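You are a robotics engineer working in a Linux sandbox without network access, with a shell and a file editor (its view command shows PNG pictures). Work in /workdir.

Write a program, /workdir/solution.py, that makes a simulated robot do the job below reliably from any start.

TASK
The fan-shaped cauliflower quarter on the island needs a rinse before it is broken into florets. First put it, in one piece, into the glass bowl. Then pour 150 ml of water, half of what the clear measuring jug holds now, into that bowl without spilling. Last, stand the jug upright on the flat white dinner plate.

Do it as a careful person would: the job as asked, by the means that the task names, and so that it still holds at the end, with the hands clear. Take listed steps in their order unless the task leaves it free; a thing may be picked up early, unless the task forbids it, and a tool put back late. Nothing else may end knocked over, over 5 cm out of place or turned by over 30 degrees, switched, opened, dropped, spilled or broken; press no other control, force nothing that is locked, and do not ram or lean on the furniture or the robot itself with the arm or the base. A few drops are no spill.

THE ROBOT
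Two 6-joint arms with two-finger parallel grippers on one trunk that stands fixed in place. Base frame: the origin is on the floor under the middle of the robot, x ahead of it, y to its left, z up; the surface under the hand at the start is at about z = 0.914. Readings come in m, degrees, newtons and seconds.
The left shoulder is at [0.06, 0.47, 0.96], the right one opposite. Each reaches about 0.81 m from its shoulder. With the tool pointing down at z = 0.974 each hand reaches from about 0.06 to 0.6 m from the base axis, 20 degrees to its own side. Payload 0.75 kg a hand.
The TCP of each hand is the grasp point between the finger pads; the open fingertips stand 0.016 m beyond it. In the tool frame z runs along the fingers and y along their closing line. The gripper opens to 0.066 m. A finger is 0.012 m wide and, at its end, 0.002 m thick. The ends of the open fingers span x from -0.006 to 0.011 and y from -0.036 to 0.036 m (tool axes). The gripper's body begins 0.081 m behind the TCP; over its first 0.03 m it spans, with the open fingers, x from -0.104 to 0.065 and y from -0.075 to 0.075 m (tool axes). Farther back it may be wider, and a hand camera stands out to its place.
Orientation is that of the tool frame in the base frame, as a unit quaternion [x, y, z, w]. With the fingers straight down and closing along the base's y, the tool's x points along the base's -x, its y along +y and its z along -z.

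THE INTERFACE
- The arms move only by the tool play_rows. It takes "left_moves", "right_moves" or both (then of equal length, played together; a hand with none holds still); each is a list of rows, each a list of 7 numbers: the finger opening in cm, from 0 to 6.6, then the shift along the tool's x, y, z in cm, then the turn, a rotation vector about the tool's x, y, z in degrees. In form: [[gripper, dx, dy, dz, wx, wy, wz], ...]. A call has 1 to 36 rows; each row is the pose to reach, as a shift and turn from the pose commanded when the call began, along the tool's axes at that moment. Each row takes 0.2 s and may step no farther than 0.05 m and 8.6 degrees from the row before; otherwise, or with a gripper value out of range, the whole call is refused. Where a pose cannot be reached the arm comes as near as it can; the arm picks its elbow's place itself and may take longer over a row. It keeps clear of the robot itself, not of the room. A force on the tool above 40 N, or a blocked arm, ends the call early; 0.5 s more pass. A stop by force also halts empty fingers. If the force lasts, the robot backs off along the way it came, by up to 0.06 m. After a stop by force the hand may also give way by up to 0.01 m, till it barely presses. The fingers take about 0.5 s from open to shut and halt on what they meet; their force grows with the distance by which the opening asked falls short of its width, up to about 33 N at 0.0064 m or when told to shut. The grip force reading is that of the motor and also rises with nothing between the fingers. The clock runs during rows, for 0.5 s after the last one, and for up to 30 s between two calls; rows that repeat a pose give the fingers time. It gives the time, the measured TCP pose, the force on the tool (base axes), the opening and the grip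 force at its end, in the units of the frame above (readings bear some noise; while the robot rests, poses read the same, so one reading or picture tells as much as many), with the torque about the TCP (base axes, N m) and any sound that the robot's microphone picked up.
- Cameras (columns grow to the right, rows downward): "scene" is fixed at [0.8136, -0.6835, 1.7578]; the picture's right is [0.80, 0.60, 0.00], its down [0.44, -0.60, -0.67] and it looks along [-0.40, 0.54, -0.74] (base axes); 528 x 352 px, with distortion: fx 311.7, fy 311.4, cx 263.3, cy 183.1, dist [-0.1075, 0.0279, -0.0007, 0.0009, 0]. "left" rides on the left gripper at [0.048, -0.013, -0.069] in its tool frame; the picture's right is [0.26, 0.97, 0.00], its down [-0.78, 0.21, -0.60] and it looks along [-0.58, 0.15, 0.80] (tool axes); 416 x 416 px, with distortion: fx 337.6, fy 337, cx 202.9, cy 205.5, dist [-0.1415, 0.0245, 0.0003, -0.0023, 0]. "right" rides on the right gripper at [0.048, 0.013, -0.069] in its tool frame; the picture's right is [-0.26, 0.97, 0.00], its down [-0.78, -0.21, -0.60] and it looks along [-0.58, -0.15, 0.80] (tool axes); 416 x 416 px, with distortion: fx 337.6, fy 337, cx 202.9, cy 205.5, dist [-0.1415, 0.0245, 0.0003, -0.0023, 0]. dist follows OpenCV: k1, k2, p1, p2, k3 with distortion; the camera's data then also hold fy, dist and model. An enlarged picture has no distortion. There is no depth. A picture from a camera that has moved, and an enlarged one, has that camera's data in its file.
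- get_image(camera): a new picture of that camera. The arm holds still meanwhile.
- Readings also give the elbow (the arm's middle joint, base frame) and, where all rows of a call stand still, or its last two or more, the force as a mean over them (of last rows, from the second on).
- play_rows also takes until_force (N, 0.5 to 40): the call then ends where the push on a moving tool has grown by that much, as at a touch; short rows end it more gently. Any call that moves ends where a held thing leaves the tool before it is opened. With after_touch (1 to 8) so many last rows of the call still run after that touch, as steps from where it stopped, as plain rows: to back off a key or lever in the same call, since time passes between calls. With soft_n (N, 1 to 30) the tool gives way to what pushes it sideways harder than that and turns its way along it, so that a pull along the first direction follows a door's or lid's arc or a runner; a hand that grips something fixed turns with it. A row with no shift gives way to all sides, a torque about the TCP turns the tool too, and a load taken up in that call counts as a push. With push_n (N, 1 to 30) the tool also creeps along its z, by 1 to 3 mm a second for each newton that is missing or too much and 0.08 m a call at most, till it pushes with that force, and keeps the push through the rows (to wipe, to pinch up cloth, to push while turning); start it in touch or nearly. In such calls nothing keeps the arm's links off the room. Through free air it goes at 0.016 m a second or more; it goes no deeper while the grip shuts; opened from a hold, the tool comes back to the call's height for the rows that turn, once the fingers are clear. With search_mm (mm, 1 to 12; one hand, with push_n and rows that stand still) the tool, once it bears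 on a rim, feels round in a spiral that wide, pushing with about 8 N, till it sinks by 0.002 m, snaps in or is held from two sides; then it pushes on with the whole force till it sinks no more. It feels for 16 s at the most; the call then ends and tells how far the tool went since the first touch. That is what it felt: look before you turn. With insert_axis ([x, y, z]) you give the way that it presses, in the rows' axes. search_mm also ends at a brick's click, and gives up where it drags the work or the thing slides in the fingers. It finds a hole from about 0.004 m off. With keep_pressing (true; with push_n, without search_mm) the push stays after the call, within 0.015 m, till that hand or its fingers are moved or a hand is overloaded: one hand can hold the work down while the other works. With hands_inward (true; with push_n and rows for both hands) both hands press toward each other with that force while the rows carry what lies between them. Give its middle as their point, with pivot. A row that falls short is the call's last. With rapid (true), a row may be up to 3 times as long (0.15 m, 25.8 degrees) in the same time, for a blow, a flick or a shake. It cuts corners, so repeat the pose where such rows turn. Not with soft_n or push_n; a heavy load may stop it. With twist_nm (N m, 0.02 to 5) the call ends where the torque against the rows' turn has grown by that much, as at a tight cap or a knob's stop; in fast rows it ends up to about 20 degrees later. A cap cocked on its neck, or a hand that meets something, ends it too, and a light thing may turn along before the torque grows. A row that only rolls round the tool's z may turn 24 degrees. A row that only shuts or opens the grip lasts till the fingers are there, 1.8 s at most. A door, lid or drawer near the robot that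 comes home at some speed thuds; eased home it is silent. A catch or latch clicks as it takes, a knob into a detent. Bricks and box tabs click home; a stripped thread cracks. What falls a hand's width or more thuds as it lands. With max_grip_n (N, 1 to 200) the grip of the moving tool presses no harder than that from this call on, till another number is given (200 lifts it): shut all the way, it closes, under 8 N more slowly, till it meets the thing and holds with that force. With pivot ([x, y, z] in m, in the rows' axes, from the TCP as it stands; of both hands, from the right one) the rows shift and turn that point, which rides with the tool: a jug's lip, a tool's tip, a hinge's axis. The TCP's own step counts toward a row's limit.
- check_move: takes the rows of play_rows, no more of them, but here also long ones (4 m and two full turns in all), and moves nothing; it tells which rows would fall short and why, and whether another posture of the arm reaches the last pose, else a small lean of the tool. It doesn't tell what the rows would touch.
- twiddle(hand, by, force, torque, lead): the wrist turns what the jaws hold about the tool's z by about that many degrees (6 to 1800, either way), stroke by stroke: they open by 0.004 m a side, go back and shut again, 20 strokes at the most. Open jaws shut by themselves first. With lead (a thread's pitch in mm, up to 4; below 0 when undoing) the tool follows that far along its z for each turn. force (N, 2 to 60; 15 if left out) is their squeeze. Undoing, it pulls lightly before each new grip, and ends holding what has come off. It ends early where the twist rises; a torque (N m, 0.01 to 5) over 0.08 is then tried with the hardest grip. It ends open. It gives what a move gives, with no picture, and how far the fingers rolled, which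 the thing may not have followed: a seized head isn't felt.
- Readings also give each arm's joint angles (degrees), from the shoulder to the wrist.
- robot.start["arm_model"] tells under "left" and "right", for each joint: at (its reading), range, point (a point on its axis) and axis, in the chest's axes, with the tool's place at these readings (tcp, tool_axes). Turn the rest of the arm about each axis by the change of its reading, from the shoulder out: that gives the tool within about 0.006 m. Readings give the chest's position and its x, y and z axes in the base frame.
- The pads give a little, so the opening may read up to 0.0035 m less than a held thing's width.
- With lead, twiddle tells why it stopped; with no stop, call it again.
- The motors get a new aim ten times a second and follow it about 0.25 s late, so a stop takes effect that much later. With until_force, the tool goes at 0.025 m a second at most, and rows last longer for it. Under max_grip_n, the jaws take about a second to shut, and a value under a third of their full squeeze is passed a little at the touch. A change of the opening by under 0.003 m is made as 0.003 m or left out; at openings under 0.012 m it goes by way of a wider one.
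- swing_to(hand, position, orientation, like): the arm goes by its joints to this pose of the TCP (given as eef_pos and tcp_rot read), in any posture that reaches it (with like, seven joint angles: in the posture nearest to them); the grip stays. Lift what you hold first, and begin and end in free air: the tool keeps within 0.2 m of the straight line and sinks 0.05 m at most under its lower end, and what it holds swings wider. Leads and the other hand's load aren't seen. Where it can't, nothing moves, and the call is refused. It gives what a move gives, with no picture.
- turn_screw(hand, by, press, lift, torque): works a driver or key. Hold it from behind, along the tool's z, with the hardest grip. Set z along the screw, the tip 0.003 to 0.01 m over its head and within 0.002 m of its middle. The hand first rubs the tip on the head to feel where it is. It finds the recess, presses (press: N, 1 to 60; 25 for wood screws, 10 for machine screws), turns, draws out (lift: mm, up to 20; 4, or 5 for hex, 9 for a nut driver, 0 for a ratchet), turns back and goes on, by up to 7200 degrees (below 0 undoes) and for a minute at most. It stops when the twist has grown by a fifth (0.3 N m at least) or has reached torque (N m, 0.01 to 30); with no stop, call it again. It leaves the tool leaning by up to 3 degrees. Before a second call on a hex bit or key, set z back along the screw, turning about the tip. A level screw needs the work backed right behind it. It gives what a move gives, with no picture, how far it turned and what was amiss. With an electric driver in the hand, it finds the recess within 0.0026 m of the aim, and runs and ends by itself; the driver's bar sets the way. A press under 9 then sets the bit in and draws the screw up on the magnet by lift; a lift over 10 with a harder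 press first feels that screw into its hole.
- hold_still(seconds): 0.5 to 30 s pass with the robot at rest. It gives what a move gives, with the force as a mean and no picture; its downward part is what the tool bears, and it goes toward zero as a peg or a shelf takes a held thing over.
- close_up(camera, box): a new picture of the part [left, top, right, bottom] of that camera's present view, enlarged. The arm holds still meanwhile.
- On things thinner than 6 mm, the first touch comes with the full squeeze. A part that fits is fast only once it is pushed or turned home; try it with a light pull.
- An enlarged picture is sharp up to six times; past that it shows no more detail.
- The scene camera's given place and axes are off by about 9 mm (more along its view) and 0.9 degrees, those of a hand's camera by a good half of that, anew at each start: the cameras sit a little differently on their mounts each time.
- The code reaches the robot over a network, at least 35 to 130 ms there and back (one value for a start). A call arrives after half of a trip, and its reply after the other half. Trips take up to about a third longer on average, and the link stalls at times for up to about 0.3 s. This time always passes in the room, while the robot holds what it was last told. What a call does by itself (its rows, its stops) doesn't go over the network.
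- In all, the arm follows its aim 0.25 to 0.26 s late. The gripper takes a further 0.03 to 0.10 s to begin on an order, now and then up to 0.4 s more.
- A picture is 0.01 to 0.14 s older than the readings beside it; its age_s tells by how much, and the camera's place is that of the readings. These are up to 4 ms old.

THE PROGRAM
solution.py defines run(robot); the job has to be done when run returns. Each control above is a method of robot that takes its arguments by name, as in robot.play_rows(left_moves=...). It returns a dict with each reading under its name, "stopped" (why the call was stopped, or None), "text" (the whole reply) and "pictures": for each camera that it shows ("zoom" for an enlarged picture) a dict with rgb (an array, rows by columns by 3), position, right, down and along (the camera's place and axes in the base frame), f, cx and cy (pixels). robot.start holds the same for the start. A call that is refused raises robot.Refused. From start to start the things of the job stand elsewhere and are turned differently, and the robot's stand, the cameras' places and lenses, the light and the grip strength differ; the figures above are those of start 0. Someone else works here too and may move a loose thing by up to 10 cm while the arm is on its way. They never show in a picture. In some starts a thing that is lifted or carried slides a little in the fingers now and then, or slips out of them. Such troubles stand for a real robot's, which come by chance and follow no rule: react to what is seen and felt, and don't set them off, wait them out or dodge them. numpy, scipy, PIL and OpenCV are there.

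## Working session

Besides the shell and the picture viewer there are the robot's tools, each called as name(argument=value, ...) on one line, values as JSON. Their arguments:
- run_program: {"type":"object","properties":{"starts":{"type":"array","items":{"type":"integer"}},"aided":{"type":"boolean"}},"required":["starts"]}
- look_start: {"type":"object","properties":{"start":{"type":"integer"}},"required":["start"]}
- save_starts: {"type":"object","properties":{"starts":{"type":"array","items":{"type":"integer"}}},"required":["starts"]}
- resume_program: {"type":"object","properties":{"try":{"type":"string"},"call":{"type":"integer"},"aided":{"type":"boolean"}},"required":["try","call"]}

Start 0 reads:
time: 0.0
left_eef_pos: [0.3004, 0.4699, 1.158]
left_tcp_rot: [0.0, 1.0, 0.0, -0.003]
left_contact_force: [-0.7, 0.4, -0.1]
left_wrist_torque: [0.03, 0.0, -0.01]
left_gripper_width: 0.0659
left_grip_force: 0.2
left_joint angles: [0.0, -19.3, 0.0, 90.9, 0.0, 108.9, -0.1]
left_elbow: [0.017, 0.47, 1.2632]
right_eef_pos: [0.3006, -0.4699, 1.1581]
right_tcp_rot: [0.002, 1.0, 0.001, -0.004]
right_contact_force: [0.0, -0.2, -0.5]
right_wrist_torque: [-0.01, 0.0, -0.01]
right_gripper_width: 0.0659
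right_grip_force: 0.1
right_joint angles: [0.0, -19.2, 0.0, 90.8, 0.1, 108.9, 0.2]
right_elbow: [0.0173, -0.47, 1.2632]
chest position: [0.0, 0.0001, 0.9599]
chest axes: [[1.0, 0.0, 0.0], [0.0, 1.0, 0.0], [0.0, 0.0, 1.0]]
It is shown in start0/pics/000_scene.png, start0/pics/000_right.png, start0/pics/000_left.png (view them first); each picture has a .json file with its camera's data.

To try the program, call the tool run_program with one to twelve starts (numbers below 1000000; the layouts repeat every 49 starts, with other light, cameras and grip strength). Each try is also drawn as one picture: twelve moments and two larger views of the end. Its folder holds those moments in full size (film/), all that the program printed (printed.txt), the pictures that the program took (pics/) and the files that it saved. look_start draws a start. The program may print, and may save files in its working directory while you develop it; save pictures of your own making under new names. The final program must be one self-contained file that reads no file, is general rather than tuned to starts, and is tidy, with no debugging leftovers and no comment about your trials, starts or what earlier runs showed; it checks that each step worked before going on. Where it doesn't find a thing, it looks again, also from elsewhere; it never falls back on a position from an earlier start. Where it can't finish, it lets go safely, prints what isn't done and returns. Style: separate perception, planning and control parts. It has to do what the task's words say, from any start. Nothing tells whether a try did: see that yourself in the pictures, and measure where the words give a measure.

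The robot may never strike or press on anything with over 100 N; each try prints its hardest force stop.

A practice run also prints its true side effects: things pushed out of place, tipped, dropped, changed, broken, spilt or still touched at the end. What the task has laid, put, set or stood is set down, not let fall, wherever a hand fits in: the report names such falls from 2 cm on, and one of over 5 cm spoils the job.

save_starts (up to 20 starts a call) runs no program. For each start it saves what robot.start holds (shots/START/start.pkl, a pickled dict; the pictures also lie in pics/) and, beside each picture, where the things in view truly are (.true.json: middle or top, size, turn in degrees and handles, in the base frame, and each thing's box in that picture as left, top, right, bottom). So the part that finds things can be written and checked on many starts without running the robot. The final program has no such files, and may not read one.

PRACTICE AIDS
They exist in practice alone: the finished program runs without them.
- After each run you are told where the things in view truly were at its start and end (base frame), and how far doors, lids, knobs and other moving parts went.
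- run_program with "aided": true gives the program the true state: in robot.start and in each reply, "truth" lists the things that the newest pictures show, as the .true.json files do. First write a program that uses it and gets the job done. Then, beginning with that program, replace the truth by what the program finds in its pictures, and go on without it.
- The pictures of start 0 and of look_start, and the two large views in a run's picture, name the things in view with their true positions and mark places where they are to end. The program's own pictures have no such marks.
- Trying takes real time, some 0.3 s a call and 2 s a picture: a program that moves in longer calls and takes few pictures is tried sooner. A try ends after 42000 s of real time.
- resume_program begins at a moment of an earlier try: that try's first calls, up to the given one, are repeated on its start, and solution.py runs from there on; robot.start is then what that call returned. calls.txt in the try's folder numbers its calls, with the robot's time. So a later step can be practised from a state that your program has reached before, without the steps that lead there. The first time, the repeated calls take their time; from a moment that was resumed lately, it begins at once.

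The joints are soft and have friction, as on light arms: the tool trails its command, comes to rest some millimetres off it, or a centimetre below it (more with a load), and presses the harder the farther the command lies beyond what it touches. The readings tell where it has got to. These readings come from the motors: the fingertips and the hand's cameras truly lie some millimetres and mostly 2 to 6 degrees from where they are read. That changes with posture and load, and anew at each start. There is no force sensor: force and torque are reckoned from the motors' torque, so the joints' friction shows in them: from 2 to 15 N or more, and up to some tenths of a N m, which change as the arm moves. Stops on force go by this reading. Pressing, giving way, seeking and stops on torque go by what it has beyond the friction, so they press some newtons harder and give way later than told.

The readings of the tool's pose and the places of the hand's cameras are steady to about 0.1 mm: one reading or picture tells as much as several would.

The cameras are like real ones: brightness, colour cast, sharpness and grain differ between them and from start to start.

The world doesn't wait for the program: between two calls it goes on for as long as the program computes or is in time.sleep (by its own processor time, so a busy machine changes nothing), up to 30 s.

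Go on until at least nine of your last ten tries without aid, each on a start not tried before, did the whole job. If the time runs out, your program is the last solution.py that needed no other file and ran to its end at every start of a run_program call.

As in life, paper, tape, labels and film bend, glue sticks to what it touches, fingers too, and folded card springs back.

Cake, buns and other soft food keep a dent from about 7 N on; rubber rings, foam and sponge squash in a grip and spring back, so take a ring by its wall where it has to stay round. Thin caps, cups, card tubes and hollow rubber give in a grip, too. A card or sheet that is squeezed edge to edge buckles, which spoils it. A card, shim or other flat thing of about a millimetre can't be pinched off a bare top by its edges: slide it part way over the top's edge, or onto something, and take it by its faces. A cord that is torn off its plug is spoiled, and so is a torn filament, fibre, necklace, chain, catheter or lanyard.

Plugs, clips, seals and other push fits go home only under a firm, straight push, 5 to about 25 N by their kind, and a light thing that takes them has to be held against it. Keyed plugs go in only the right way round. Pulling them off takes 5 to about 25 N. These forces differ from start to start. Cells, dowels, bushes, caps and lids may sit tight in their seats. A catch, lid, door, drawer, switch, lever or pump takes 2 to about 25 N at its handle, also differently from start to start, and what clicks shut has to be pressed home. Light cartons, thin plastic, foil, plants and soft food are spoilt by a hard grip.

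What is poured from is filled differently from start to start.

```bash
cd /workdir; ls -laR . | head -50; cat start0/pics/*.json; nproc; free -g; python3 -c "import cv2, scipy, numpy, sys; print(cv2.__version__, scipy.__version__, numpy.__version__, sys.version)"; pip list 2>/dev/null
```

```text
.:
total 16
drwxr-xr-x  4 agent agent 4096 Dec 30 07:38 .
drwxr-xr-x 22 root  root  4096 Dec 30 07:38 ..
drwxr-xr-x  2 agent agent 4096 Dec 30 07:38 pics
drwxr-xr-x  3 agent agent 4096 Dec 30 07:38 start0

./pics:
total 8
drwxr-xr-x 2 agent agent 4096 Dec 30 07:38 .
drwxr-xr-x 4 agent agent 4096 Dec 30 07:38 ..

./start0:
total 12
drwxr-xr-x 3 agent agent 4096 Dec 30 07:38 .
drwxr-xr-x 4 agent agent 4096 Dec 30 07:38 ..
drwxr-xr-x 2 agent agent 4096 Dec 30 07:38 pics

./start0/pics:
total 748
drwxr-xr-x 2 agent agent   4096 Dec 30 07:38 .
drwxr-xr-x 3 agent agent   4096 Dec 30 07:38 ..
-rw-r--r-- 1 agent agent    277 Jan  1  1970 000_left.json
-rw-r--r-- 1 agent agent 233185 Jan  1  1970 000_left.png
-rw-r--r-- 1 agent agent    278 Jan  1  1970 000_right.json
-rw-r--r-- 1 agent agent 205383 Jan  1  1970 000_right.png
-rw-r--r-- 1 agent agent    277 Jan  1  1970 000_scene.json
-rw-r--r-- 1 agent agent 299475 Jan  1  1970 000_scene.png
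{"position": [0.2536, 0.4587, 1.2278], "right": [-0.2553, 0.9669, 0.0007], "down": [0.7798, 0.2055, 0.5914], "along": [0.5716, 0.1515, -0.8064], "f": 337.6, "cx": 202.9, "cy": 205.5, "fy": 337.0, "dist": [-0.1415, 0.0245, 0.0003, -0.0023, 0], "model": "radial", "age_s": 0.042}{"position": [0.254, -0.4573, 1.2279], "right": [0.2607, 0.9654, -0.0009], "down": [0.7786, -0.2097, 0.5915], "along": [0.5708, -0.155, -0.8063], "f": 337.6, "cx": 202.9, "cy": 205.5, "fy": 337.0, "dist": [-0.1415, 0.0245, 0.0003, -0.0023, 0], "model": "radial", "age_s": 0.044}{"position": [0.8136, -0.6835, 1.7578], "right": [0.8036, 0.5951, 0.0], "down": [0.4417, -0.5965, -0.6701], "along": [-0.3988, 0.5385, -0.7423], "f": 311.7, "cx": 263.3, "cy": 183.1, "fy": 311.4, "dist": [-0.1075, 0.0279, -0.0007, 0.0009, 0], "model": "radial", "age_s": 0.103}2
               total        used        free      shared  buff/cache   available
Mem:               3           0           3           0           0           3
Swap:              0           0           0
4.12.0 1.16.1 2.3.5 3.13.15 (main, Aug  5 2026, 12:25:43) [GCC 15.3.0]
```

View /workdir/start0/pics/000_scene.png

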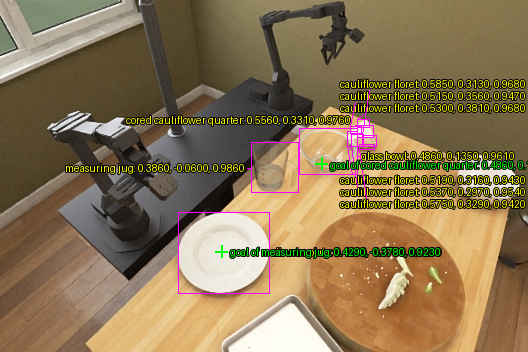

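View /workdir/start0/pics/000_right.png

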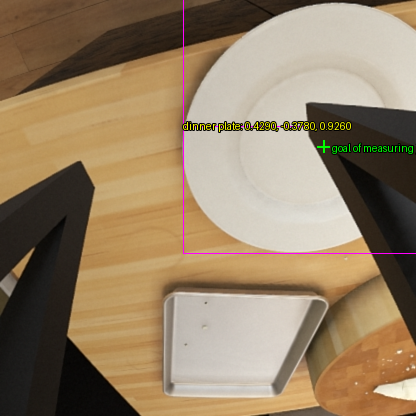

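View /workdir/start0/pics/000_left.png

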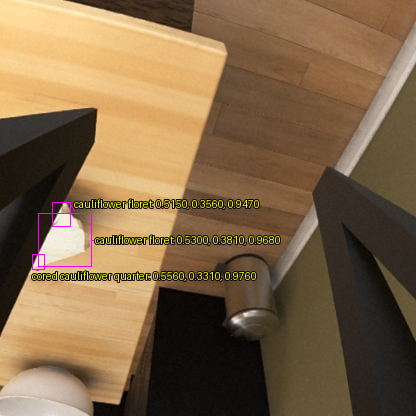

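save_starts(starts=[0,1,2,3,4,5,6,7,8,9,10,11,12,13,14,15,16,17,18,19])

```text
shots/0: start.pkl, pics/000_scene.true.json, pics/000_right.true.json, pics/000_left.true.json
shots/1: start.pkl, pics/000_scene.true.json, pics/000_right.true.json, pics/000_left.true.json
shots/2: start.pkl, pics/000_scene.true.json, pics/000_right.true.json, pics/000_left.true.json
shots/3: start.pkl, pics/000_scene.true.json, pics/000_right.true.json, pics/000_left.true.json
shots/4: start.pkl, pics/000_scene.true.json, pics/000_right.true.json, pics/000_left.true.json
shots/5: start.pkl, pics/000_scene.true.json, pics/000_right.true.json, pics/000_left.true.json
shots/6: start.pkl, pics/000_scene.true.json, pics/000_right.true.json, pics/000_left.true.json
shots/7: start.pkl, pics/000_scene.true.json, pics/000_right.true.json, pics/000_left.true.json
shots/8: start.pkl, pics/000_scene.true.json, pics/000_right.true.json, pics/000_left.true.json
shots/9: start.pkl, pics/000_scene.true.json, pics/000_right.true.json, pics/000_left.true.json
shots/10: start.pkl, pics/000_scene.true.json, pics/000_right.true.json, pics/000_left.true.json
shots/11: start.pkl, pics/000_scene.true.json, pics/000_right.true.json, pics/000_left.true.json
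shots/12: start.pkl, pics/000_scene.true.json, pics/000_right.true.json, pics/000_left.true.json
shots/13: start.pkl, pics/000_scene.true.json, pics/000_right.true.json, pics/000_left.true.json
shots/14: start.pkl, pics/000_scene.true.json, pics/000_right.true.json, pics/000_left.true.json
shots/15: start.pkl, pics/000_scene.true.json, pics/000_right.true.json, pics/000_left.true.json
shots/16: start.pkl, pics/000_scene.true.json, pics/000_right.true.json, pics/000_left.true.json
shots/17: start.pkl, pics/000_scene.true.json, pics/000_right.true.json, pics/000_left.true.json
shots/18: start.pkl, pics/000_scene.true.json, pics/000_right.true.json, pics/000_left.true.json
shots/19: start.pkl, pics/000_scene.true.json, pics/000_right.true.json, pics/000_left.true.json
```

```bash
cd /workdir; ls -R shots/0; cat shots/0/pics/000_scene.true.json; echo; python3 -c "
import pickle, numpy as np
d=pickle.load(open('shots/0/start.pkl','rb'))
for k,v in d.items():
    if k=='pictures':
        for c,p in v.items():
            print(c,{a:(b if a!='rgb' else b.shape) for a,b in p.items()})
    else: print(k,repr(v))
"
```

```text
shots/0:
pics
start.pkl

shots/0/pics:
000_left.json
000_left.png
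000_left.true.json
000_right.json
000_right.png
000_right.true.json
000_scene.json
000_scene.png
000_scene.true.json
{"time_s": 0.0, "things": [{"name": "cored cauliflower quarter", "centre": [0.556, 0.331, 0.976], "size": [0.073, 0.069, 0.033], "yaw": -90.0, "tilt": 0, "foot_top_z": [0.959, 0.992], "box": [357, 125, 373, 137]}, {"name": "glass bowl", "centre": [0.486, 0.135, 0.961], "size": [0.21, 0.205, 0.094], "yaw": -9.0, "tilt": 0, "foot_top_z": [0.914, 1.008], "box": [299, 128, 357, 174]}, {"name": "measuring jug", "centre": [0.386, -0.06, 0.986], "size": [0.173, 0.12, 0.145], "yaw": 2.0, "tilt": 0, "foot_top_z": [0.914, 1.059], "handles": [[0.466, -0.058, 0.994]], "box": [251, 142, 298, 192]}, {"name": "dinner plate", "centre": [0.429, -0.378, 0.926], "size": [0.27, 0.266, 0.025], "yaw": 178.0, "tilt": 0, "foot_top_z": [0.914, 0.939], "box": [178, 212, 269, 293]}, {"name": "cauliflower floret", "centre": [0.53, 0.381, 0.968], "size": [0.059, 0.059, 0.045], "yaw": -90.0, "tilt": 0, "foot_top_z": [0.945, 0.99], "box": [357, 119, 369, 127]}, {"name": "cauliflower floret", "centre": [0.515, 0.356, 0.947], "size": [0.049, 0.055, 0.064], "yaw": -90.0, "tilt": 0, "foot_top_z": [0.916, 0.979], "box": [350, 126, 361, 133]}, {"name": "cauliflower floret", "centre": [0.519, 0.316, 0.943], "size": [0.056, 0.058, 0.059], "yaw": -90.0, "tilt": 0, "foot_top_z": [0.914, 0.973], "box": [347, 131, 357, 146]}, {"name": "cauliflower floret", "centre": [0.537, 0.297, 0.954], "size": [0.039, 0.054, 0.057], "yaw": -90.0, "tilt": 0, "foot_top_z": [0.926, 0.983], "box": [351, 134, 363, 146]}, {"name": "cauliflower floret", "centre": [0.575, 0.329, 0.942], "size": [0.057, 0.061, 0.056], "yaw": -90.0, "tilt": 0, "foot_top_z": [0.914, 0.97], "box": [359, 144, 374, 149]}, {"name": "cauliflower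 floret", "centre": [0.585, 0.313, 0.968], "size": [0.042, 0.051, 0.049], "yaw": -90.0, "tilt": 0, "foot_top_z": [0.943, 0.993], "box": [362, 135, 376, 146]}]}
stopped None
text 'time: 0.0\nleft_eef_pos: [0.3004, 0.4699, 1.158]\nleft_tcp_rot: [0.0, 1.0, 0.0, -0.003]\nleft_contact_force: [-0.7, 0.4, -0.1]\nleft_wrist_torque: [0.03, 0.0, -0.01]\nleft_gripper_width: 0.0659\nleft_grip_force: 0.2\nleft_joint angles: [0.0, -19.3, 0.0, 90.9, 0.0, 108.9, -0.1]\nleft_elbow: [0.017, 0.47, 1.2632]\nright_eef_pos: [0.3006, -0.4699, 1.1581]\nright_tcp_rot: [0.002, 1.0, 0.001, -0.004]\nright_contact_force: [0.0, -0.2, -0.5]\nright_wrist_torque: [-0.01, 0.0, -0.01]\nright_gripper_width: 0.0659\nright_grip_force: 0.1\nright_joint angles: [0.0, -19.2, 0.0, 90.8, 0.1, 108.9, 0.2]\nright_elbow: [0.0173, -0.47, 1.2632]\nchest position: [0.0, 0.0001, 0.9599]\nchest axes: [[1.0, 0.0, 0.0], [0.0, 1.0, 0.0], [0.0, 0.0, 1.0]]'
time 0.0
left_eef_pos [0.3004, 0.4699, 1.158]
left_tcp_rot [0.0, 1.0, 0.0, -0.003]
left_contact_force [-0.7, 0.4, -0.1]
left_wrist_torque [0.03, 0.0, -0.01]
left_gripper_width 0.0659
left_grip_force 0.2
left_joint angles [0.0, -19.3, 0.0, 90.9, 0.0, 108.9, -0.1]
left_elbow [0.017, 0.47, 1.2632]
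right_eef_pos [0.3006, -0.4699, 1.1581]
right_tcp_rot [0.002, 1.0, 0.001, -0.004]
right_contact_force [0.0, -0.2, -0.5]
right_wrist_torque [-0.01, 0.0, -0.01]
right_gripper_width 0.0659
right_grip_force 0.1
right_joint angles [0.0, -19.2, 0.0, 90.8, 0.1, 108.9, 0.2]
right_elbow [0.0173, -0.47, 1.2632]
chest position [0.0, 0.0001, 0.9599]
chest axes [[1.0, 0.0, 0.0], [0.0, 1.0, 0.0], [0.0, 0.0, 1.0]]
scene {'position': array([ 0.8136, -0.6835,  1.7578]), 'right': array([0.8036, 0.5951, 0.    ]), 'down': array([ 0.4417, -0.5965, -0.6701]), 'along': array([-0.3988,  0.5385, -0.7423]), 'f': 311.7, 'cx': 263.3, 'cy': 183.1, 'fy': 311.4, 'dist': array([-0.1075,  0.0279, -0.0007,  0.0009,  0.    ]), 'model': 'radial', 'age_s': 0.103, 'rgb': (352, 528, 3)}
right {'position': array([ 0.254 , -0.4573,  1.2279]), 'right': array([ 2.607e-01,  9.654e-01, -9.000e-04]), 'down': array([ 0.7786, -0.2097,  0.5915]), 'along': array([ 0.5708, -0.155 , -0.8063]), 'f': 337.6, 'cx': 202.9, 'cy': 205.5, 'fy': 337.0, 'dist': array([-0.1415,  0.0245,  0.0003, -0.0023,  0.    ]), 'model': 'radial', 'age_s': 0.044, 'rgb': (416, 416, 3)}
left {'position': array([0.2536, 0.4587, 1.2278]), 'right': array([-2.553e-01,  9.669e-01,  7.000e-04]), 'down': array([0.7798, 0.2055, 0.5914]), 'along': array([ 0.5716,  0.1515, -0.8064]), 'f': 337.6, 'cx': 202.9, 'cy': 205.5, 'fy': 337.0, 'dist': array([-0.1415,  0.0245,  0.0003, -0.0023,  0.    ]), 'model': 'radial', 'age_s': 0.042, 'rgb': (416, 416, 3)}
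arm_model {'left': {'at': [-0.05, -19.29, 0.0, 90.85, 0.04, 108.89, -0.08], 'range': [[-175.0, 175.0], [-104.0, 70.0], [0.0, 0.0], [2.0, 178.0], [-175.0, 175.0], [-105.0, 126.0], [-175.0, 175.0]], 'point': [[0.06, 0.47, -0.048], [0.06, 0.47, 0.0], [0.06, 0.47, 0.0], [0.0171, 0.47, 0.3028], [0.2068, 0.4701, 0.3661], [0.3017, 0.4702, 0.3977], [0.3009, 0.4701, 0.293]], 'axis': [[0.0, 0.0, -1.0], [-0.0008, 1.0, 0.0], [0.0, 0.0, 0.0], [-0.0008, 1.0, 0.0], [-0.9486, -0.0008, -0.3163], [-0.0006, 1.0, -0.0007], [0.0079, 0.0007, 1.0]], 'slides': [False, False, False, False, False, False, False], 'tcp': [0.3002, 0.4701, 0.198], 'tool_axes': [[-1.0, -0.0001, 0.0071], [-0.0001, 1.0, -0.0007], [-0.0071, -0.0007, -1.0]]}, 'right': {'at': [-0.04, -19.24, 0.0, 90.79, 0.06, 108.89, 0.18], 'range': [[-175.0, 175.0], [-104.0, 70.0], [0.0, 0.0], [2.0, 178.0], [-175.0, 175.0], [-105.0, 126.0], [-175.0, 175.0]], 'point': [[0.06, -0.47, -0.0481], [0.06, -0.47, 0.0], [0.06, -0.47, 0.0], [0.0174, -0.47, 0.3029], [0.2071, -0.4701, 0.3661], [0.302, -0.4702, 0.3978], [0.3012, -0.4701, 0.293]], 'axis': [[0.0, 0.0, 1.0], [0.0007, 1.0, 0.0], [0.0, 0.0, 0.0], [0.0007, 1.0, 0.0], [0.9486, -0.0007, 0.3164], [0.0004, 1.0, 0.0009], [-0.0078, 0.0009, -1.0]], 'slides': [False, False, False, False, False, False, False], 'tcp': [0.3005, -0.47, 0.198], 'tool_axes': [[-1.0, 0.0043, 0.007], [0.0043, 1.0, 0.0009], [-0.007, 0.0009, -1.0]]}}
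```

save_starts(starts=[20,21,22,23,24,25,26,27,28,29,30,31,32,33,34,35,36,37,38,39])

```text
shots/20: start.pkl, pics/000_scene.true.json, pics/000_right.true.json, pics/000_left.true.json
shots/21: start.pkl, pics/000_scene.true.json, pics/000_right.true.json, pics/000_left.true.json
shots/22: start.pkl, pics/000_scene.true.json, pics/000_right.true.json, pics/000_left.true.json
shots/23: start.pkl, pics/000_scene.true.json, pics/000_right.true.json, pics/000_left.true.json
shots/24: start.pkl, pics/000_scene.true.json, pics/000_right.true.json, pics/000_left.true.json
shots/25: start.pkl, pics/000_scene.true.json, pics/000_right.true.json, pics/000_left.true.json
shots/26: start.pkl, pics/000_scene.true.json, pics/000_right.true.json, pics/000_left.true.json
shots/27: start.pkl, pics/000_scene.true.json, pics/000_right.true.json, pics/000_left.true.json
shots/28: start.pkl, pics/000_scene.true.json, pics/000_right.true.json, pics/000_left.true.json
shots/29: start.pkl, pics/000_scene.true.json, pics/000_right.true.json, pics/000_left.true.json
shots/30: start.pkl, pics/000_scene.true.json, pics/000_right.true.json, pics/000_left.true.json
shots/31: start.pkl, pics/000_scene.true.json, pics/000_right.true.json, pics/000_left.true.json
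shots/32: start.pkl, pics/000_scene.true.json, pics/000_right.true.json, pics/000_left.true.json
shots/33: start.pkl, pics/000_scene.true.json, pics/000_right.true.json, pics/000_left.true.json
shots/34: start.pkl, pics/000_scene.true.json, pics/000_right.true.json, pics/000_left.true.json
shots/35: start.pkl, pics/000_scene.true.json, pics/000_right.true.json, pics/000_left.true.json
shots/36: start.pkl, pics/000_scene.true.json, pics/000_right.true.json, pics/000_left.true.json
shots/37: start.pkl, pics/000_scene.true.json, pics/000_right.true.json, pics/000_left.true.json
shots/38: start.pkl, pics/000_scene.true.json, pics/000_right.true.json, pics/000_left.true.json
shots/39: start.pkl, pics/000_scene.true.json, pics/000_right.true.json, pics/000_left.true.json
```

save_starts(starts=[40,41,42,43,44,45,46,47,48])

```text
shots/40: start.pkl, pics/000_scene.true.json, pics/000_right.true.json, pics/000_left.true.json
shots/41: start.pkl, pics/000_scene.true.json, pics/000_right.true.json, pics/000_left.true.json
shots/42: start.pkl, pics/000_scene.true.json, pics/000_right.true.json, pics/000_left.true.json
shots/43: start.pkl, pics/000_scene.true.json, pics/000_right.true.json, pics/000_left.true.json
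shots/44: start.pkl, pics/000_scene.true.json, pics/000_right.true.json, pics/000_left.true.json
shots/45: start.pkl, pics/000_scene.true.json, pics/000_right.true.json, pics/000_left.true.json
shots/46: start.pkl, pics/000_scene.true.json, pics/000_right.true.json, pics/000_left.true.json
shots/47: start.pkl, pics/000_scene.true.json, pics/000_right.true.json, pics/000_left.true.json
shots/48: start.pkl, pics/000_scene.true.json, pics/000_right.true.json, pics/000_left.true.json
```

```bash
cd /workdir; mkdir -p dev view; cat > dev/sheet.py <<'E'
import pickle, numpy as np, cv2, json, sys
for k in range(0,49,12):
    ims=[]
    for s in range(k,k+12):
        if s>48: ims.append(np.zeros((352,528,3),np.uint8)); continue
        d=pickle.load(open(f'shots/{s}/start.pkl','rb'))
        im=d['pictures']['scene']['rgb'][:,:,::-1].copy()
        cv2.putText(im,str(s),(5,25),0,0.9,(0,255,0),2)
        ims.append(im)
    cv2.imwrite(f'view/sheet{k}.png',np.vstack([np.hstack(ims[i:i+3]) for i in range(0,12,3)]))
for s in range(49):
    T=json.load(open(f'shots/{s}/pics/000_scene.true.json'))['things']
    d=pickle.load(open(f'shots/{s}/start.pkl','rb'))
    o=f'{s:2d} '
    for t in T:
        if 'floret' in t['name']: continue
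        o+=f"{t['name'].split()[-1][:3]} {t['centre']} y{t['yaw']:.0f} "
    print(o, d['pictures']['scene']['position'])
E
python3 dev/sheet.py
```

```text
 0 qua [0.556, 0.331, 0.976] y-90 bow [0.486, 0.135, 0.961] y-9 jug [0.386, -0.06, 0.986] y2 pla [0.429, -0.378, 0.926] y178  [ 0.8136 -0.6835  1.7578]
 1 qua [0.556, 0.431, 0.976] y-90 bow [0.401, 0.256, 0.961] y-180 jug [0.437, 0.038, 0.986] y81 pla [0.424, -0.236, 0.926] y-85 lea [0.519, 0.385, 0.943] y-90  [ 0.9165 -0.6118  1.6369]
 2 qua [0.506, 0.381, 0.976] y-90 bow [0.44, 0.175, 0.961] y-83 jug [0.45, -0.049, 0.986] y6 pla [0.375, -0.303, 0.926] y93 lea [0.469, 0.335, 0.943] y-90  [ 1.0245 -0.3547  1.6893]
 3 qua [0.456, 0.281, 0.976] y-90 bow [0.409, 0.115, 0.961] y-90 jug [0.354, -0.115, 0.986] y-64 pla [0.36, -0.37, 0.926] y-90  [ 0.876  -0.6007  1.7154]
 4 qua [0.456, 0.281, 0.976] y-90 bow [0.369, 0.095, 0.961] y97 jug [0.356, -0.133, 0.986] y-92 pla [0.36, -0.37, 0.926] y-90  [-0.1486 -0.4273  1.9349]
 5 qua [0.456, 0.281, 0.976] y-90 bow [0.434, 0.086, 0.961] y96 jug [0.356, -0.109, 0.986] y2 pla [0.36, -0.37, 0.926] y-90  [0.9729 0.0527 1.887 ]
 6 qua [0.556, 0.331, 0.976] y-90 bow [0.509, 0.165, 0.961] y-90 jug [0.508, -0.071, 0.986] y-170 pla [0.46, -0.32, 0.926] y-90  [1.0444 0.5259 1.6465]
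 7 qua [0.456, 0.281, 0.976] y-90 bow [0.409, 0.115, 0.961] y-90 jug [0.299, -0.109, 0.986] y-37 pla [0.36, -0.37, 0.926] y-90 cru [0.654, -0.327, 0.994] y-90  [ 1.0849 -0.1344  1.7323]
 8 qua [0.606, 0.331, 0.976] y-90 bow [0.559, 0.165, 0.961] y-90 jug [0.501, -0.061, 0.986] y98 pla [0.51, -0.32, 0.926] y-90  [0.284  0.6134 1.8694]
 9 qua [0.556, 0.331, 0.976] y-90 bow [0.464, 0.129, 0.961] y102 jug [0.504, -0.098, 0.986] y-172 pla [0.424, -0.335, 0.926] y93  [0.3153 0.5837 1.9256]
10 qua [0.556, 0.381, 0.976] y-90 bow [0.561, 0.195, 0.961] y89 jug [0.484, -0.015, 0.986] y-9 pla [0.436, -0.269, 0.926] y179 lea [0.519, 0.335, 0.943] y-90  [ 0.9846 -0.3955  1.7635]
11 qua [0.506, 0.231, 0.976] y-90 bow [0.459, 0.065, 0.961] y-90 jug [0.355, -0.164, 0.986] y86 pla [0.382, -0.465, 0.926] y-89  [ 1.1189 -0.3586  1.7568]
12 qua [0.456, 0.281, 0.976] y-90 bow [0.409, 0.115, 0.961] y-90 jug [0.428, -0.078, 0.986] y10 pla [0.36, -0.37, 0.926] y-90  [0.8103 0.2735 1.9525]
13 qua [0.506, 0.381, 0.976] y-90 bow [0.41, 0.196, 0.961] y-88 jug [0.39, -0.026, 0.986] y173 pla [0.41, -0.27, 0.926] y-90 lea [0.469, 0.335, 0.943] y-90  [ 0.6295 -0.6177  1.7899]
14 qua [0.606, 0.331, 0.976] y-90 bow [0.652, 0.155, 0.961] y0 jug [0.474, -0.071, 0.986] y-87 pla [0.51, -0.32, 0.926] y-90  [-0.1282  0.6333  2.0996]
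15 qua [0.556, 0.381, 0.976] y-90 bow [0.509, 0.215, 0.961] y-90 jug [0.431, -0.009, 0.986] y132 pla [0.46, -0.27, 0.926] y-90 lea [0.519, 0.335, 0.943] y-90  [ 1.0917 -0.4036  1.6188]
16 qua [0.506, 0.331, 0.976] y-90 bow [0.358, 0.152, 0.961] y90 jug [0.479, -0.081, 0.986] y8 pla [0.41, -0.32, 0.926] y-90  [0.5003 0.6013 1.8946]
17 qua [0.556, 0.431, 0.976] y-90 bow [0.509, 0.265, 0.961] y-90 jug [0.439, 0.037, 0.986] y-23 pla [0.429, -0.237, 0.926] y-94 lea [0.519, 0.385, 0.943] y-90  [0.8271 0.5081 1.8135]
18 qua [0.606, 0.381, 0.976] y-90 bow [0.538, 0.204, 0.961] y4 jug [0.477, -0.036, 0.986] y-40 pla [0.47, -0.336, 0.926] y91  [0.8494 0.6793 1.7113]
19 qua [0.556, 0.381, 0.976] y-90 bow [0.509, 0.215, 0.961] y-90 jug [0.431, -0.075, 0.986] y29 pla [0.433, -0.39, 0.926] y92  [1.0713 0.0557 1.8801]
20 qua [0.606, 0.231, 0.976] y-90 bow [0.467, 0.042, 0.961] y-88 jug [0.527, -0.178, 0.986] y99 pla [0.51, -0.42, 0.926] y-90  [0.1018 0.4593 1.9771]
21 qua [0.556, 0.381, 0.976] y-90 bow [0.512, 0.191, 0.961] y1 jug [0.458, -0.024, 0.986] y-27 pla [0.46, -0.27, 0.926] y-90 lea [0.519, 0.335, 0.943] y-90  [ 0.2291 -0.5498  1.8731]
22 qua [0.556, 0.381, 0.976] y-90 bow [0.509, 0.215, 0.961] y-90 jug [0.427, -0.035, 0.986] y170 pla [0.46, -0.27, 0.926] y-90 lea [0.519, 0.335, 0.943] y-90  [ 0.9086 -0.5628  1.6937]
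23 qua [0.506, 0.231, 0.976] y-90 bow [0.459, 0.065, 0.961] y-90 jug [0.444, -0.158, 0.986] y-113 pla [0.367, -0.432, 0.926] y86  [0.3615 0.7712 1.75  ]
24 qua [0.606, 0.431, 0.976] y-90 bow [0.645, 0.253, 0.961] y-178 jug [0.54, 0.022, 0.986] y-151 pla [0.51, -0.22, 0.926] y-90  [ 1.2216 -0.2349  1.856 ]
25 qua [0.606, 0.381, 0.976] y-90 bow [0.574, 0.203, 0.961] y-90 jug [0.442, -0.009, 0.986] y90 pla [0.51, -0.27, 0.926] y-90 lea [0.569, 0.335, 0.943] y-90  [ 0.8312 -0.6034  1.752 ]
26 qua [0.456, 0.281, 0.976] y-90 bow [0.409, 0.115, 0.961] y-90 jug [0.313, -0.098, 0.986] y30 pla [0.342, -0.342, 0.926] y-180 cru [0.654, -0.327, 0.994] y-90  [ 1.0549 -0.219   1.7174]
27 qua [0.556, 0.331, 0.976] y-90 bow [0.568, 0.146, 0.961] y88 jug [0.48, -0.065, 0.986] y90 pla [0.444, -0.305, 0.926] y88  [ 0.7573 -0.7605  1.6028]
28 qua [0.556, 0.281, 0.976] y-90 bow [0.478, 0.088, 0.961] y78 jug [0.39, -0.178, 0.986] y122 pla [0.431, -0.467, 0.926] y176  [ 0.6505 -0.946   1.6465]
29 qua [0.456, 0.281, 0.976] y-90 bow [0.409, 0.115, 0.961] y-90 jug [0.27, -0.122, 0.986] y104 pla [0.36, -0.37, 0.926] y-90 cru [0.654, -0.327, 0.994] y-90  [-0.267   0.5447  1.7925]
30 qua [0.606, 0.431, 0.976] y-90 bow [0.559, 0.265, 0.961] y-90 jug [0.47, 0.015, 0.986] y166 pla [0.51, -0.22, 0.926] y-90  [ 1.0253 -0.0779  2.0109]
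31 qua [0.506, 0.331, 0.976] y-90 bow [0.418, 0.154, 0.961] y176 jug [0.374, -0.061, 0.986] y7 pla [0.368, -0.318, 0.926] y-86  [0.2627 0.5728 1.9192]
32 qua [0.606, 0.381, 0.976] y-90 bow [0.559, 0.215, 0.961] y-90 jug [0.453, 0.009, 0.986] y19 pla [0.48, -0.266, 0.926] y5 lea [0.569, 0.335, 0.943] y-90  [0.807  0.4817 1.8494]
33 qua [0.506, 0.431, 0.976] y-90 bow [0.459, 0.265, 0.961] y-90 jug [0.384, 0.049, 0.986] y-19 pla [0.41, -0.22, 0.926] y-90 lea [0.469, 0.385, 0.943] y-90  [0.9773 0.0223 1.8473]
34 qua [0.506, 0.381, 0.976] y-90 bow [0.454, 0.195, 0.961] y89 jug [0.482, -0.004, 0.986] y-4 pla [0.368, -0.28, 0.926] y-180 lea [0.469, 0.335, 0.943] y-90  [ 0.8295 -0.467   1.793 ]
35 qua [0.506, 0.331, 0.976] y-90 bow [0.425, 0.151, 0.961] y174 jug [0.501, -0.132, 0.986] y-105 pla [0.367, -0.409, 0.926] y3  [1.1094 0.0318 1.7984]
36 qua [0.506, 0.431, 0.976] y-90 bow [0.459, 0.265, 0.961] y-90 jug [0.349, 0.018, 0.986] y-106 pla [0.365, -0.322, 0.926] y89  [ 0.7152 -0.6325  1.7637]
37 qua [0.606, 0.331, 0.976] y-90 bow [0.559, 0.165, 0.961] y-90 jug [0.498, -0.064, 0.986] y137 pla [0.51, -0.32, 0.926] y-90  [ 1.1244 -0.3327  1.7618]
38 qua [0.606, 0.431, 0.976] y-90 bow [0.559, 0.265, 0.961] y-90 jug [0.435, 0.055, 0.986] y-3 pla [0.481, -0.206, 0.926] y-1 lea [0.569, 0.385, 0.943] y-90  [ 0.7806 -0.5624  1.8224]
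39 qua [0.506, 0.381, 0.976] y-90 bow [0.459, 0.215, 0.961] y-90 jug [0.356, -0.026, 0.986] y-45 pla [0.372, -0.285, 0.926] y0 lea [0.469, 0.335, 0.943] y-90  [ 0.9927 -0.1332  1.782 ]
40 qua [0.456, 0.281, 0.976] y-90 bow [0.446, 0.094, 0.961] y87 jug [0.334, -0.128, 0.986] y-168 pla [0.36, -0.37, 0.926] y-90  [ 0.6642 -0.7912  1.6599]
41 qua [0.606, 0.331, 0.976] y-90 bow [0.559, 0.165, 0.961] y-90 jug [0.563, -0.041, 0.986] y90 pla [0.477, -0.335, 0.926] y-1 lea [0.569, 0.285, 0.943] y-90  [ 0.7646 -0.7644  2.1565]
42 qua [0.556, 0.381, 0.976] y-90 bow [0.509, 0.215, 0.961] y-90 jug [0.416, -0.125, 0.986] y-4 pla [0.426, -0.365, 0.926] y87  [ 1.0636 -0.0693  1.8683]
43 qua [0.606, 0.381, 0.976] y-90 bow [0.507, 0.157, 0.961] y88 jug [0.58, -0.031, 0.986] y-180 pla [0.51, -0.27, 0.926] y-90 lea [0.569, 0.335, 0.943] y-90  [1.055  0.2783 1.8051]
44 qua [0.506, 0.331, 0.976] y-90 bow [0.517, 0.156, 0.961] y92 jug [0.436, -0.047, 0.986] y-178 pla [0.41, -0.32, 0.926] y-90  [ 0.4595 -0.5608  1.915 ]
45 qua [0.556, 0.381, 0.976] y-90 bow [0.505, 0.2, 0.961] y-86 jug [0.42, -0.035, 0.986] y4 pla [0.46, -0.27, 0.926] y-90 lea [0.519, 0.335, 0.943] y-90  [ 0.877  -0.5429  1.7327]
46 qua [0.556, 0.381, 0.976] y-90 bow [0.509, 0.215, 0.961] y-90 jug [0.452, -0.006, 0.986] y-90 pla [0.424, -0.278, 0.926] y3 lea [0.519, 0.335, 0.943] y-90  [ 0.6975 -0.6182  1.7802]
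47 qua [0.656, 0.381, 0.976] y-90 bow [0.609, 0.215, 0.961] y-90 jug [0.49, -0.017, 0.986] y162 pla [0.52, -0.312, 0.926] y-92  [ 1.0291 -0.3498  1.8508]
48 qua [0.556, 0.381, 0.976] y-90 bow [0.509, 0.215, 0.961] y-90 jug [0.459, 0.03, 0.986] y3 pla [0.431, -0.342, 0.926] y3 lea [0.519, 0.335, 0.943] y-90  [0.8136 0.6574 1.6641]
```

View /workdir/view/sheet0.png

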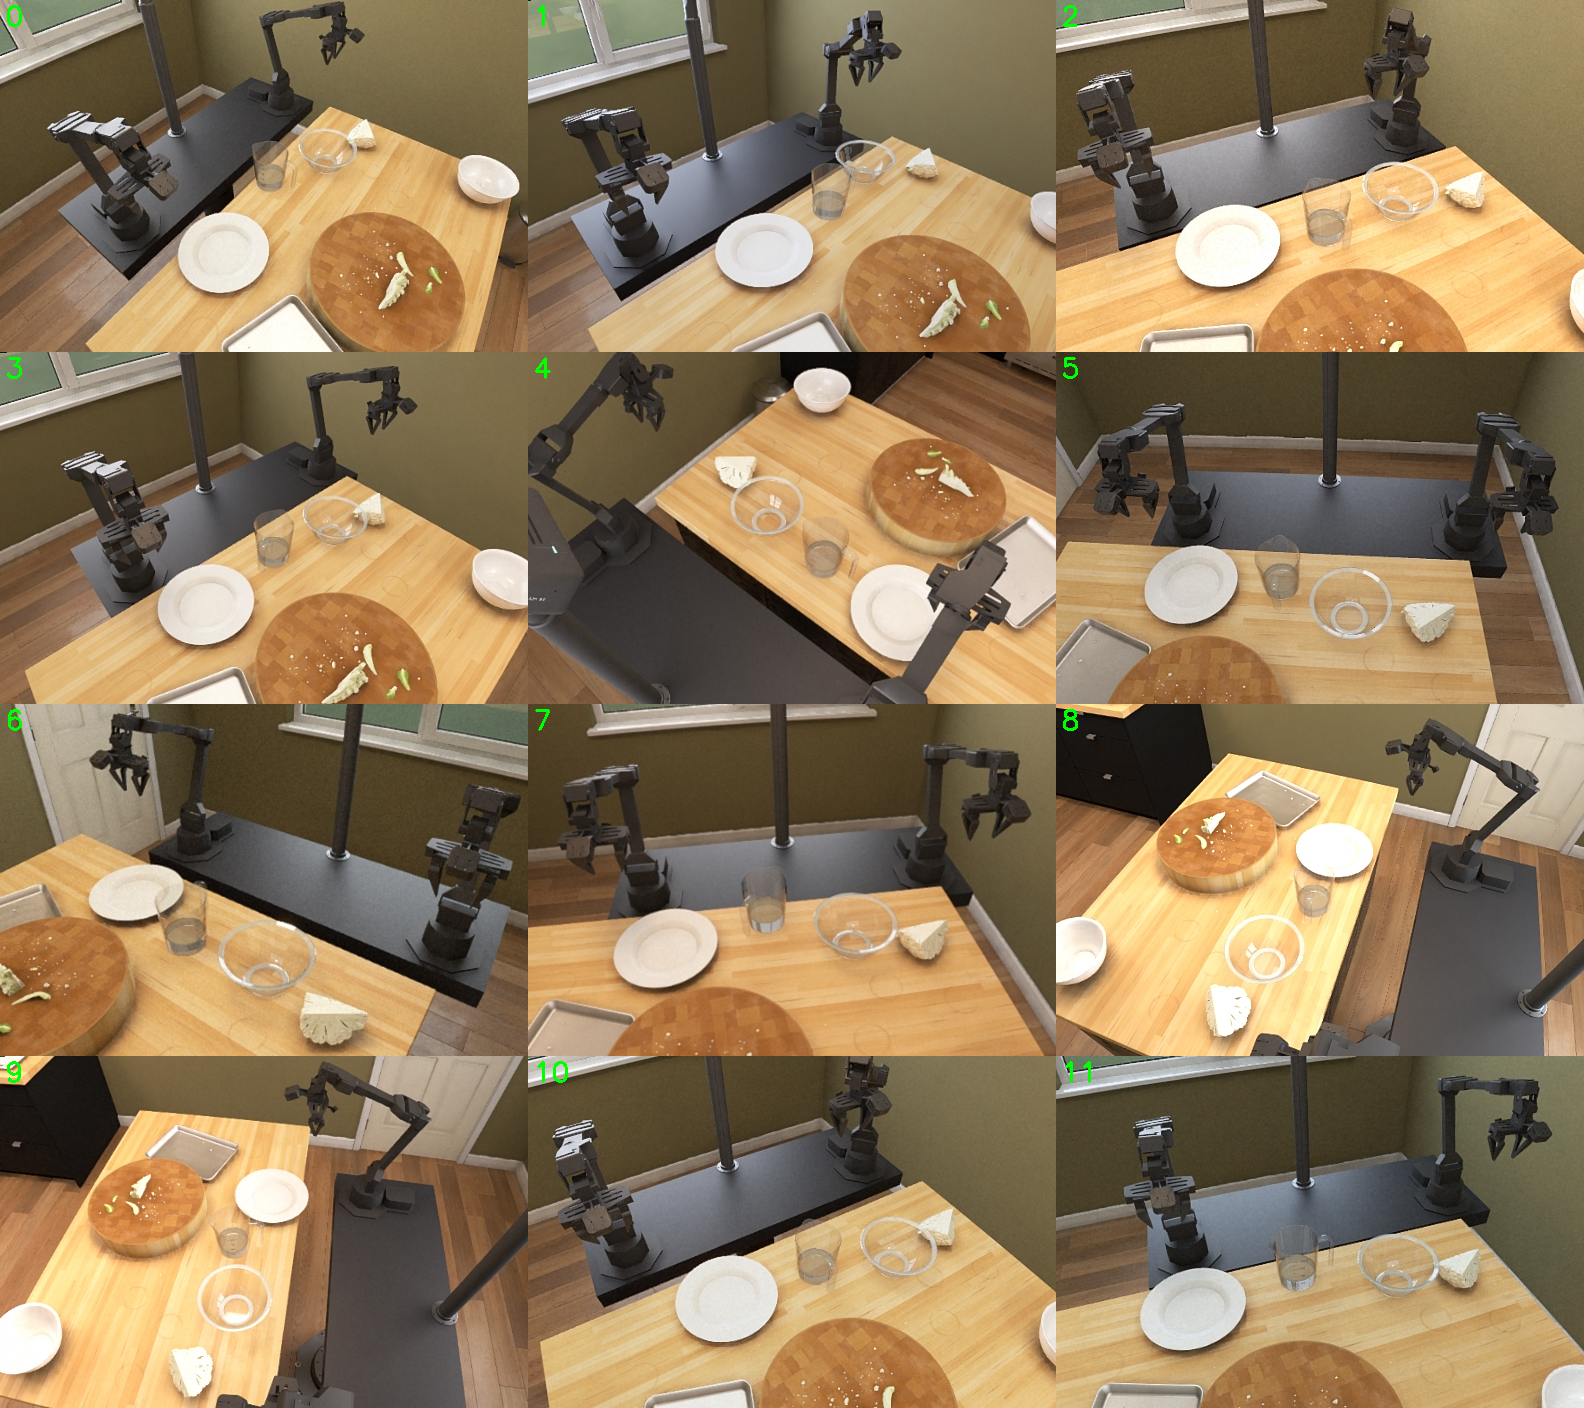

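View /workdir/view/sheet12.png

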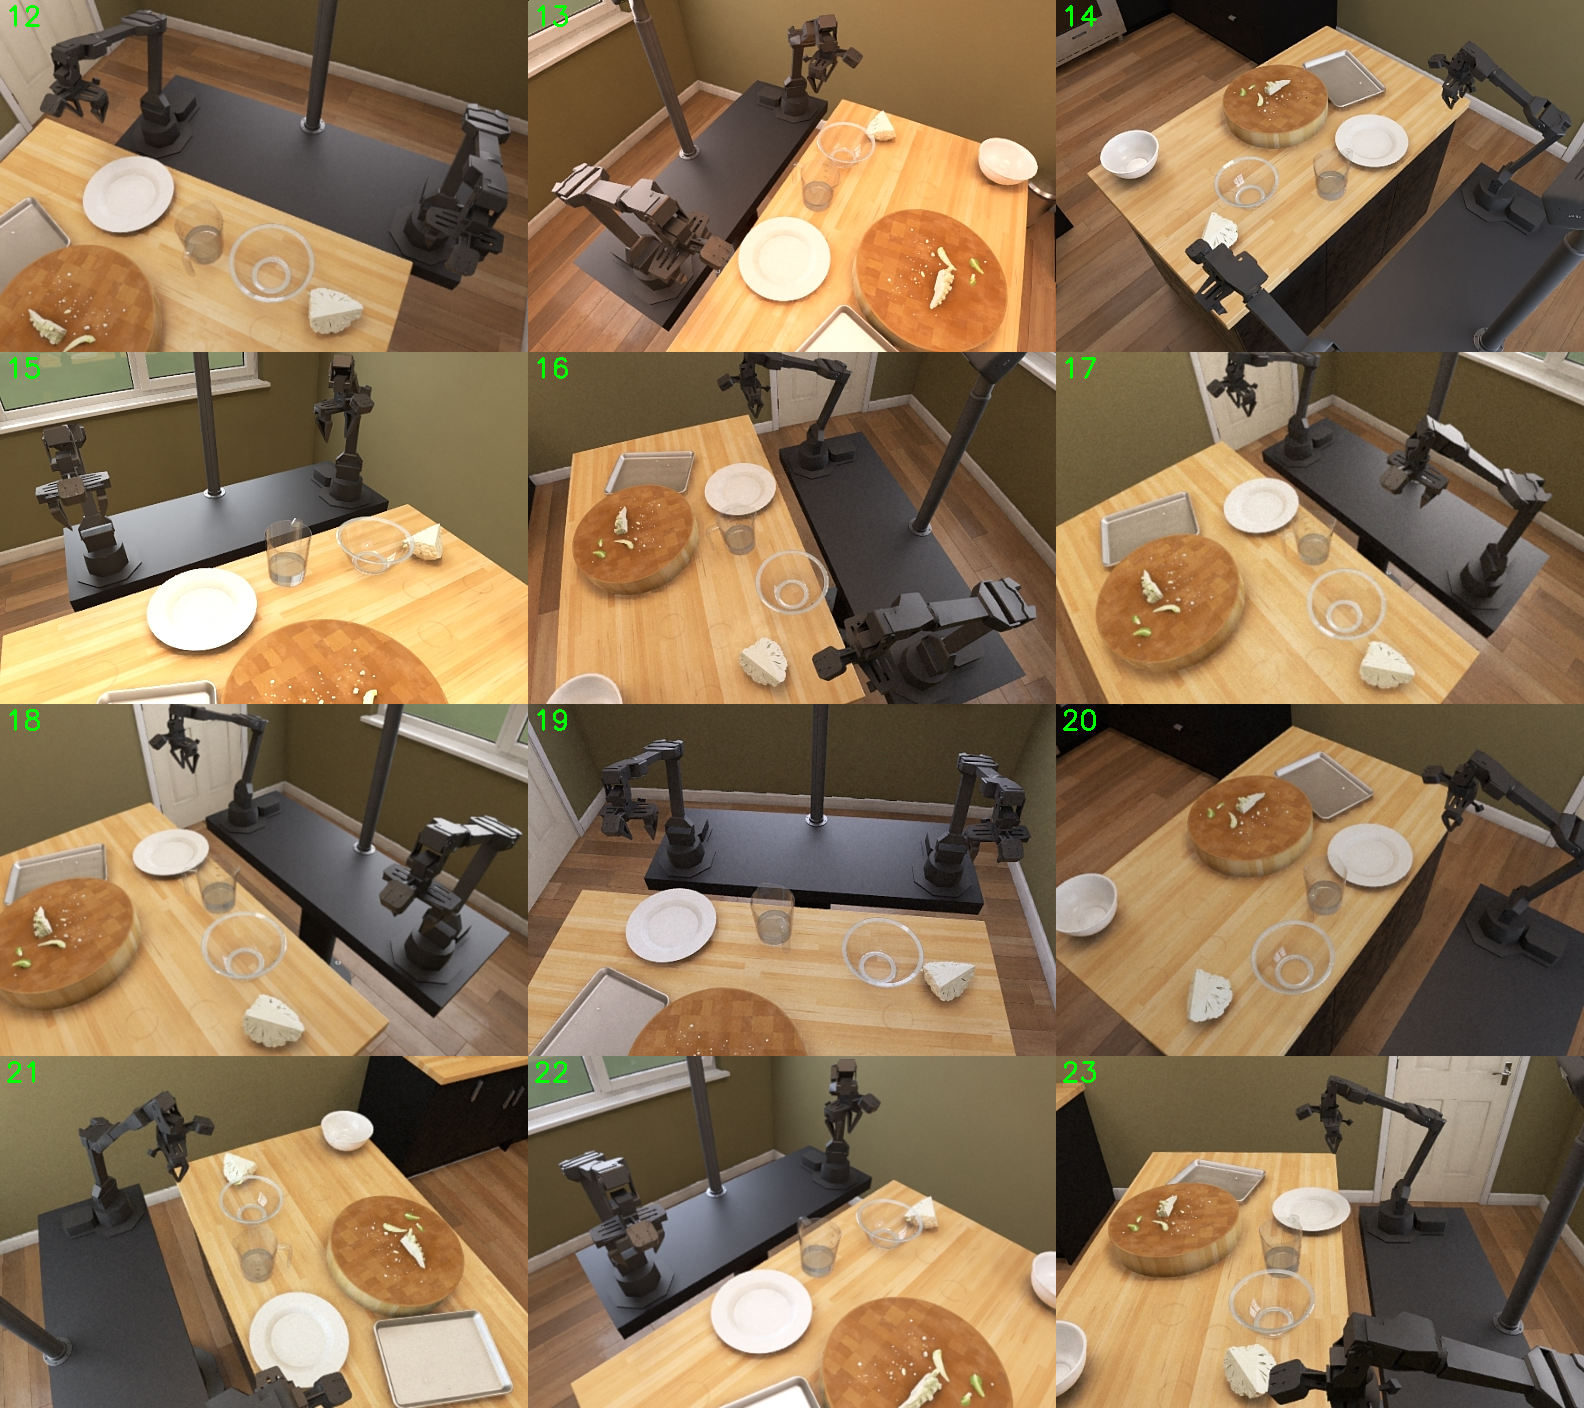

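```bash
cd /workdir; cat > solution.py <<'E'
def run(robot):
    T = robot.start["truth"]
    print(T)
    names = ["measuring jug", "glass bowl", "cored cauliflower quarter"]
    things = T["things"] if isinstance(T, dict) and "things" in T else T
    for t in things:
        if t["name"] in names:
            b = t["box"]
            if isinstance(b, dict): b = b["scene"]
            cx, cy = (b[0]+b[2])/2, (b[1]+b[3])/2
            h = 44
            r = robot.close_up(camera="scene", box=[int(cx-h), int(cy-h), int(cx+h), int(cy+h)])
            print(r["text"])
            print({k:(v if k!='rgb' else v.shape) for k,v in r["pictures"]["zoom"].items()})
    r = robot.hold_still(seconds=1)
    print(r)
E
```

```text
(no output)
```

run_program(starts=[11], aided=true)

```text
start 11: the program crashed; ended at 0 s after 0 calls; force stops 0; side effects: none; picture: runs/004_start11/film.png
truly, at the start (base frame, m): cored cauliflower quarter middle [0.506, 0.231, 0.976], turned -90.0 degrees; glass bowl middle [0.459, 0.065, 0.961], turned -90.0 degrees; measuring jug middle [0.355, -0.164, 0.986], turned 86.0 degrees; dinner plate middle [0.382, -0.465, 0.926], turned -89.0 degrees; cauliflower floret middle [0.48, 0.281, 0.968], turned -90.0 degrees; cauliflower floret middle [0.465, 0.256, 0.947], turned -90.0 degrees; cauliflower floret middle [0.51, 0.266, 0.947], turned -90.0 degrees; cauliflower floret middle [0.469, 0.216, 0.943], turned -90.0 degrees; cauliflower floret middle [0.487, 0.197, 0.954], turned -90.0 degrees; cauliflower floret middle [0.525, 0.229, 0.942], turned -90.0 degrees; cauliflower floret middle [0.535, 0.213, 0.968], turned -90.0 degrees
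truly, at the end (base frame, m): cored cauliflower quarter middle [0.506, 0.231, 0.976], turned -90.0 degrees; glass bowl middle [0.459, 0.065, 0.961], turned -90.0 degrees; measuring jug middle [0.355, -0.164, 0.986], turned 86.0 degrees; dinner plate middle [0.382, -0.465, 0.926], turned -89.0 degrees; cauliflower floret middle [0.48, 0.281, 0.968], turned -90.0 degrees; cauliflower floret middle [0.465, 0.256, 0.947], turned -90.0 degrees; cauliflower floret middle [0.51, 0.266, 0.947], turned -90.0 degrees; cauliflower floret middle [0.469, 0.216, 0.943], turned -90.0 degrees; cauliflower floret middle [0.487, 0.197, 0.954], turned -90.0 degrees; cauliflower floret middle [0.525, 0.229, 0.942], turned -90.0 degrees; cauliflower floret middle [0.535, 0.213, 0.968], turned -90.0 degrees
[{'name': 'cored cauliflower quarter', 'centre': [0.506, 0.231, 0.976], 'size': [0.073, 0.069, 0.033], 'yaw': -90.0, 'tilt': 0, 'foot_top_z': [0.959, 0.992]}, {'name': 'glass bowl', 'centre': [0.459, 0.065, 0.961], 'size': [0.21, 0.205, 0.094], 'yaw': -90.0, 'tilt': 0, 'foot_top_z': [0.914, 1.008]}, {'name': 'measuring jug', 'centre': [0.355, -0.164, 0.986], 'size': [0.173, 0.12, 0.145], 'yaw': 86.0, 'tilt': 0, 'foot_top_z': [0.914, 1.059], 'handles': [[0.361, -0.084, 0.994]]}, {'name': 'dinner plate', 'centre': [0.382, -0.465, 0.926], 'size': [0.27, 0.266, 0.025], 'yaw': -89.0, 'tilt': 0, 'foot_top_z': [0.914, 0.939]}, {'name': 'cauliflower floret', 'centre': [0.48, 0.281, 0.968], 'size': [0.059, 0.059, 0.045], 'yaw': -90.0, 'tilt': 0, 'foot_top_z': [0.945, 0.99]}, {'name': 'cauliflower floret', 'centre': [0.465, 0.256, 0.947], 'size': [0.049, 0.055, 0.064], 'yaw': -90.0, 'tilt': 0, 'foot_top_z': [0.916, 0.979]}, {'name': 'cauliflower floret', 'centre': [0.51, 0.266, 0.947], 'size':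 [0.059, 0.06, 0.065], 'yaw': -90.0, 'tilt': 0, 'foot_top_z': [0.914, 0.979]}, {'name': 'cauliflower floret', 'centre': [0.469, 0.216, 0.943], 'size': [0.056, 0.058, 0.059], 'yaw': -90.0, 'tilt': 0, 'foot_top_z': [0.914, 0.973]}, {'name': 'cauliflower floret', 'centre': [0.487, 0.197, 0.954], 'size': [0.039, 0.054, 0.057], 'yaw': -90.0, 'tilt': 0, 'foot_top_z': [0.926, 0.983]}, {'name': 'cauliflower floret', 'centre': [0.525, 0.229, 0.942], 'size': [0.057, 0.061, 0.056], 'yaw': -90.0, 'tilt': 0, 'foot_top_z': [0.914, 0.97]}, {'name': 'cauliflower floret', 'centre': [0.535, 0.213, 0.968], 'size': [0.042, 0.051, 0.049], 'yaw': -90.0, 'tilt': 0, 'foot_top_z': [0.943, 0.993]}]
Traceback (most recent call last):
  File "solution.py", line 8, in run
    b = t["box"]
        ~^^^^^^^
KeyError: 'box'
```

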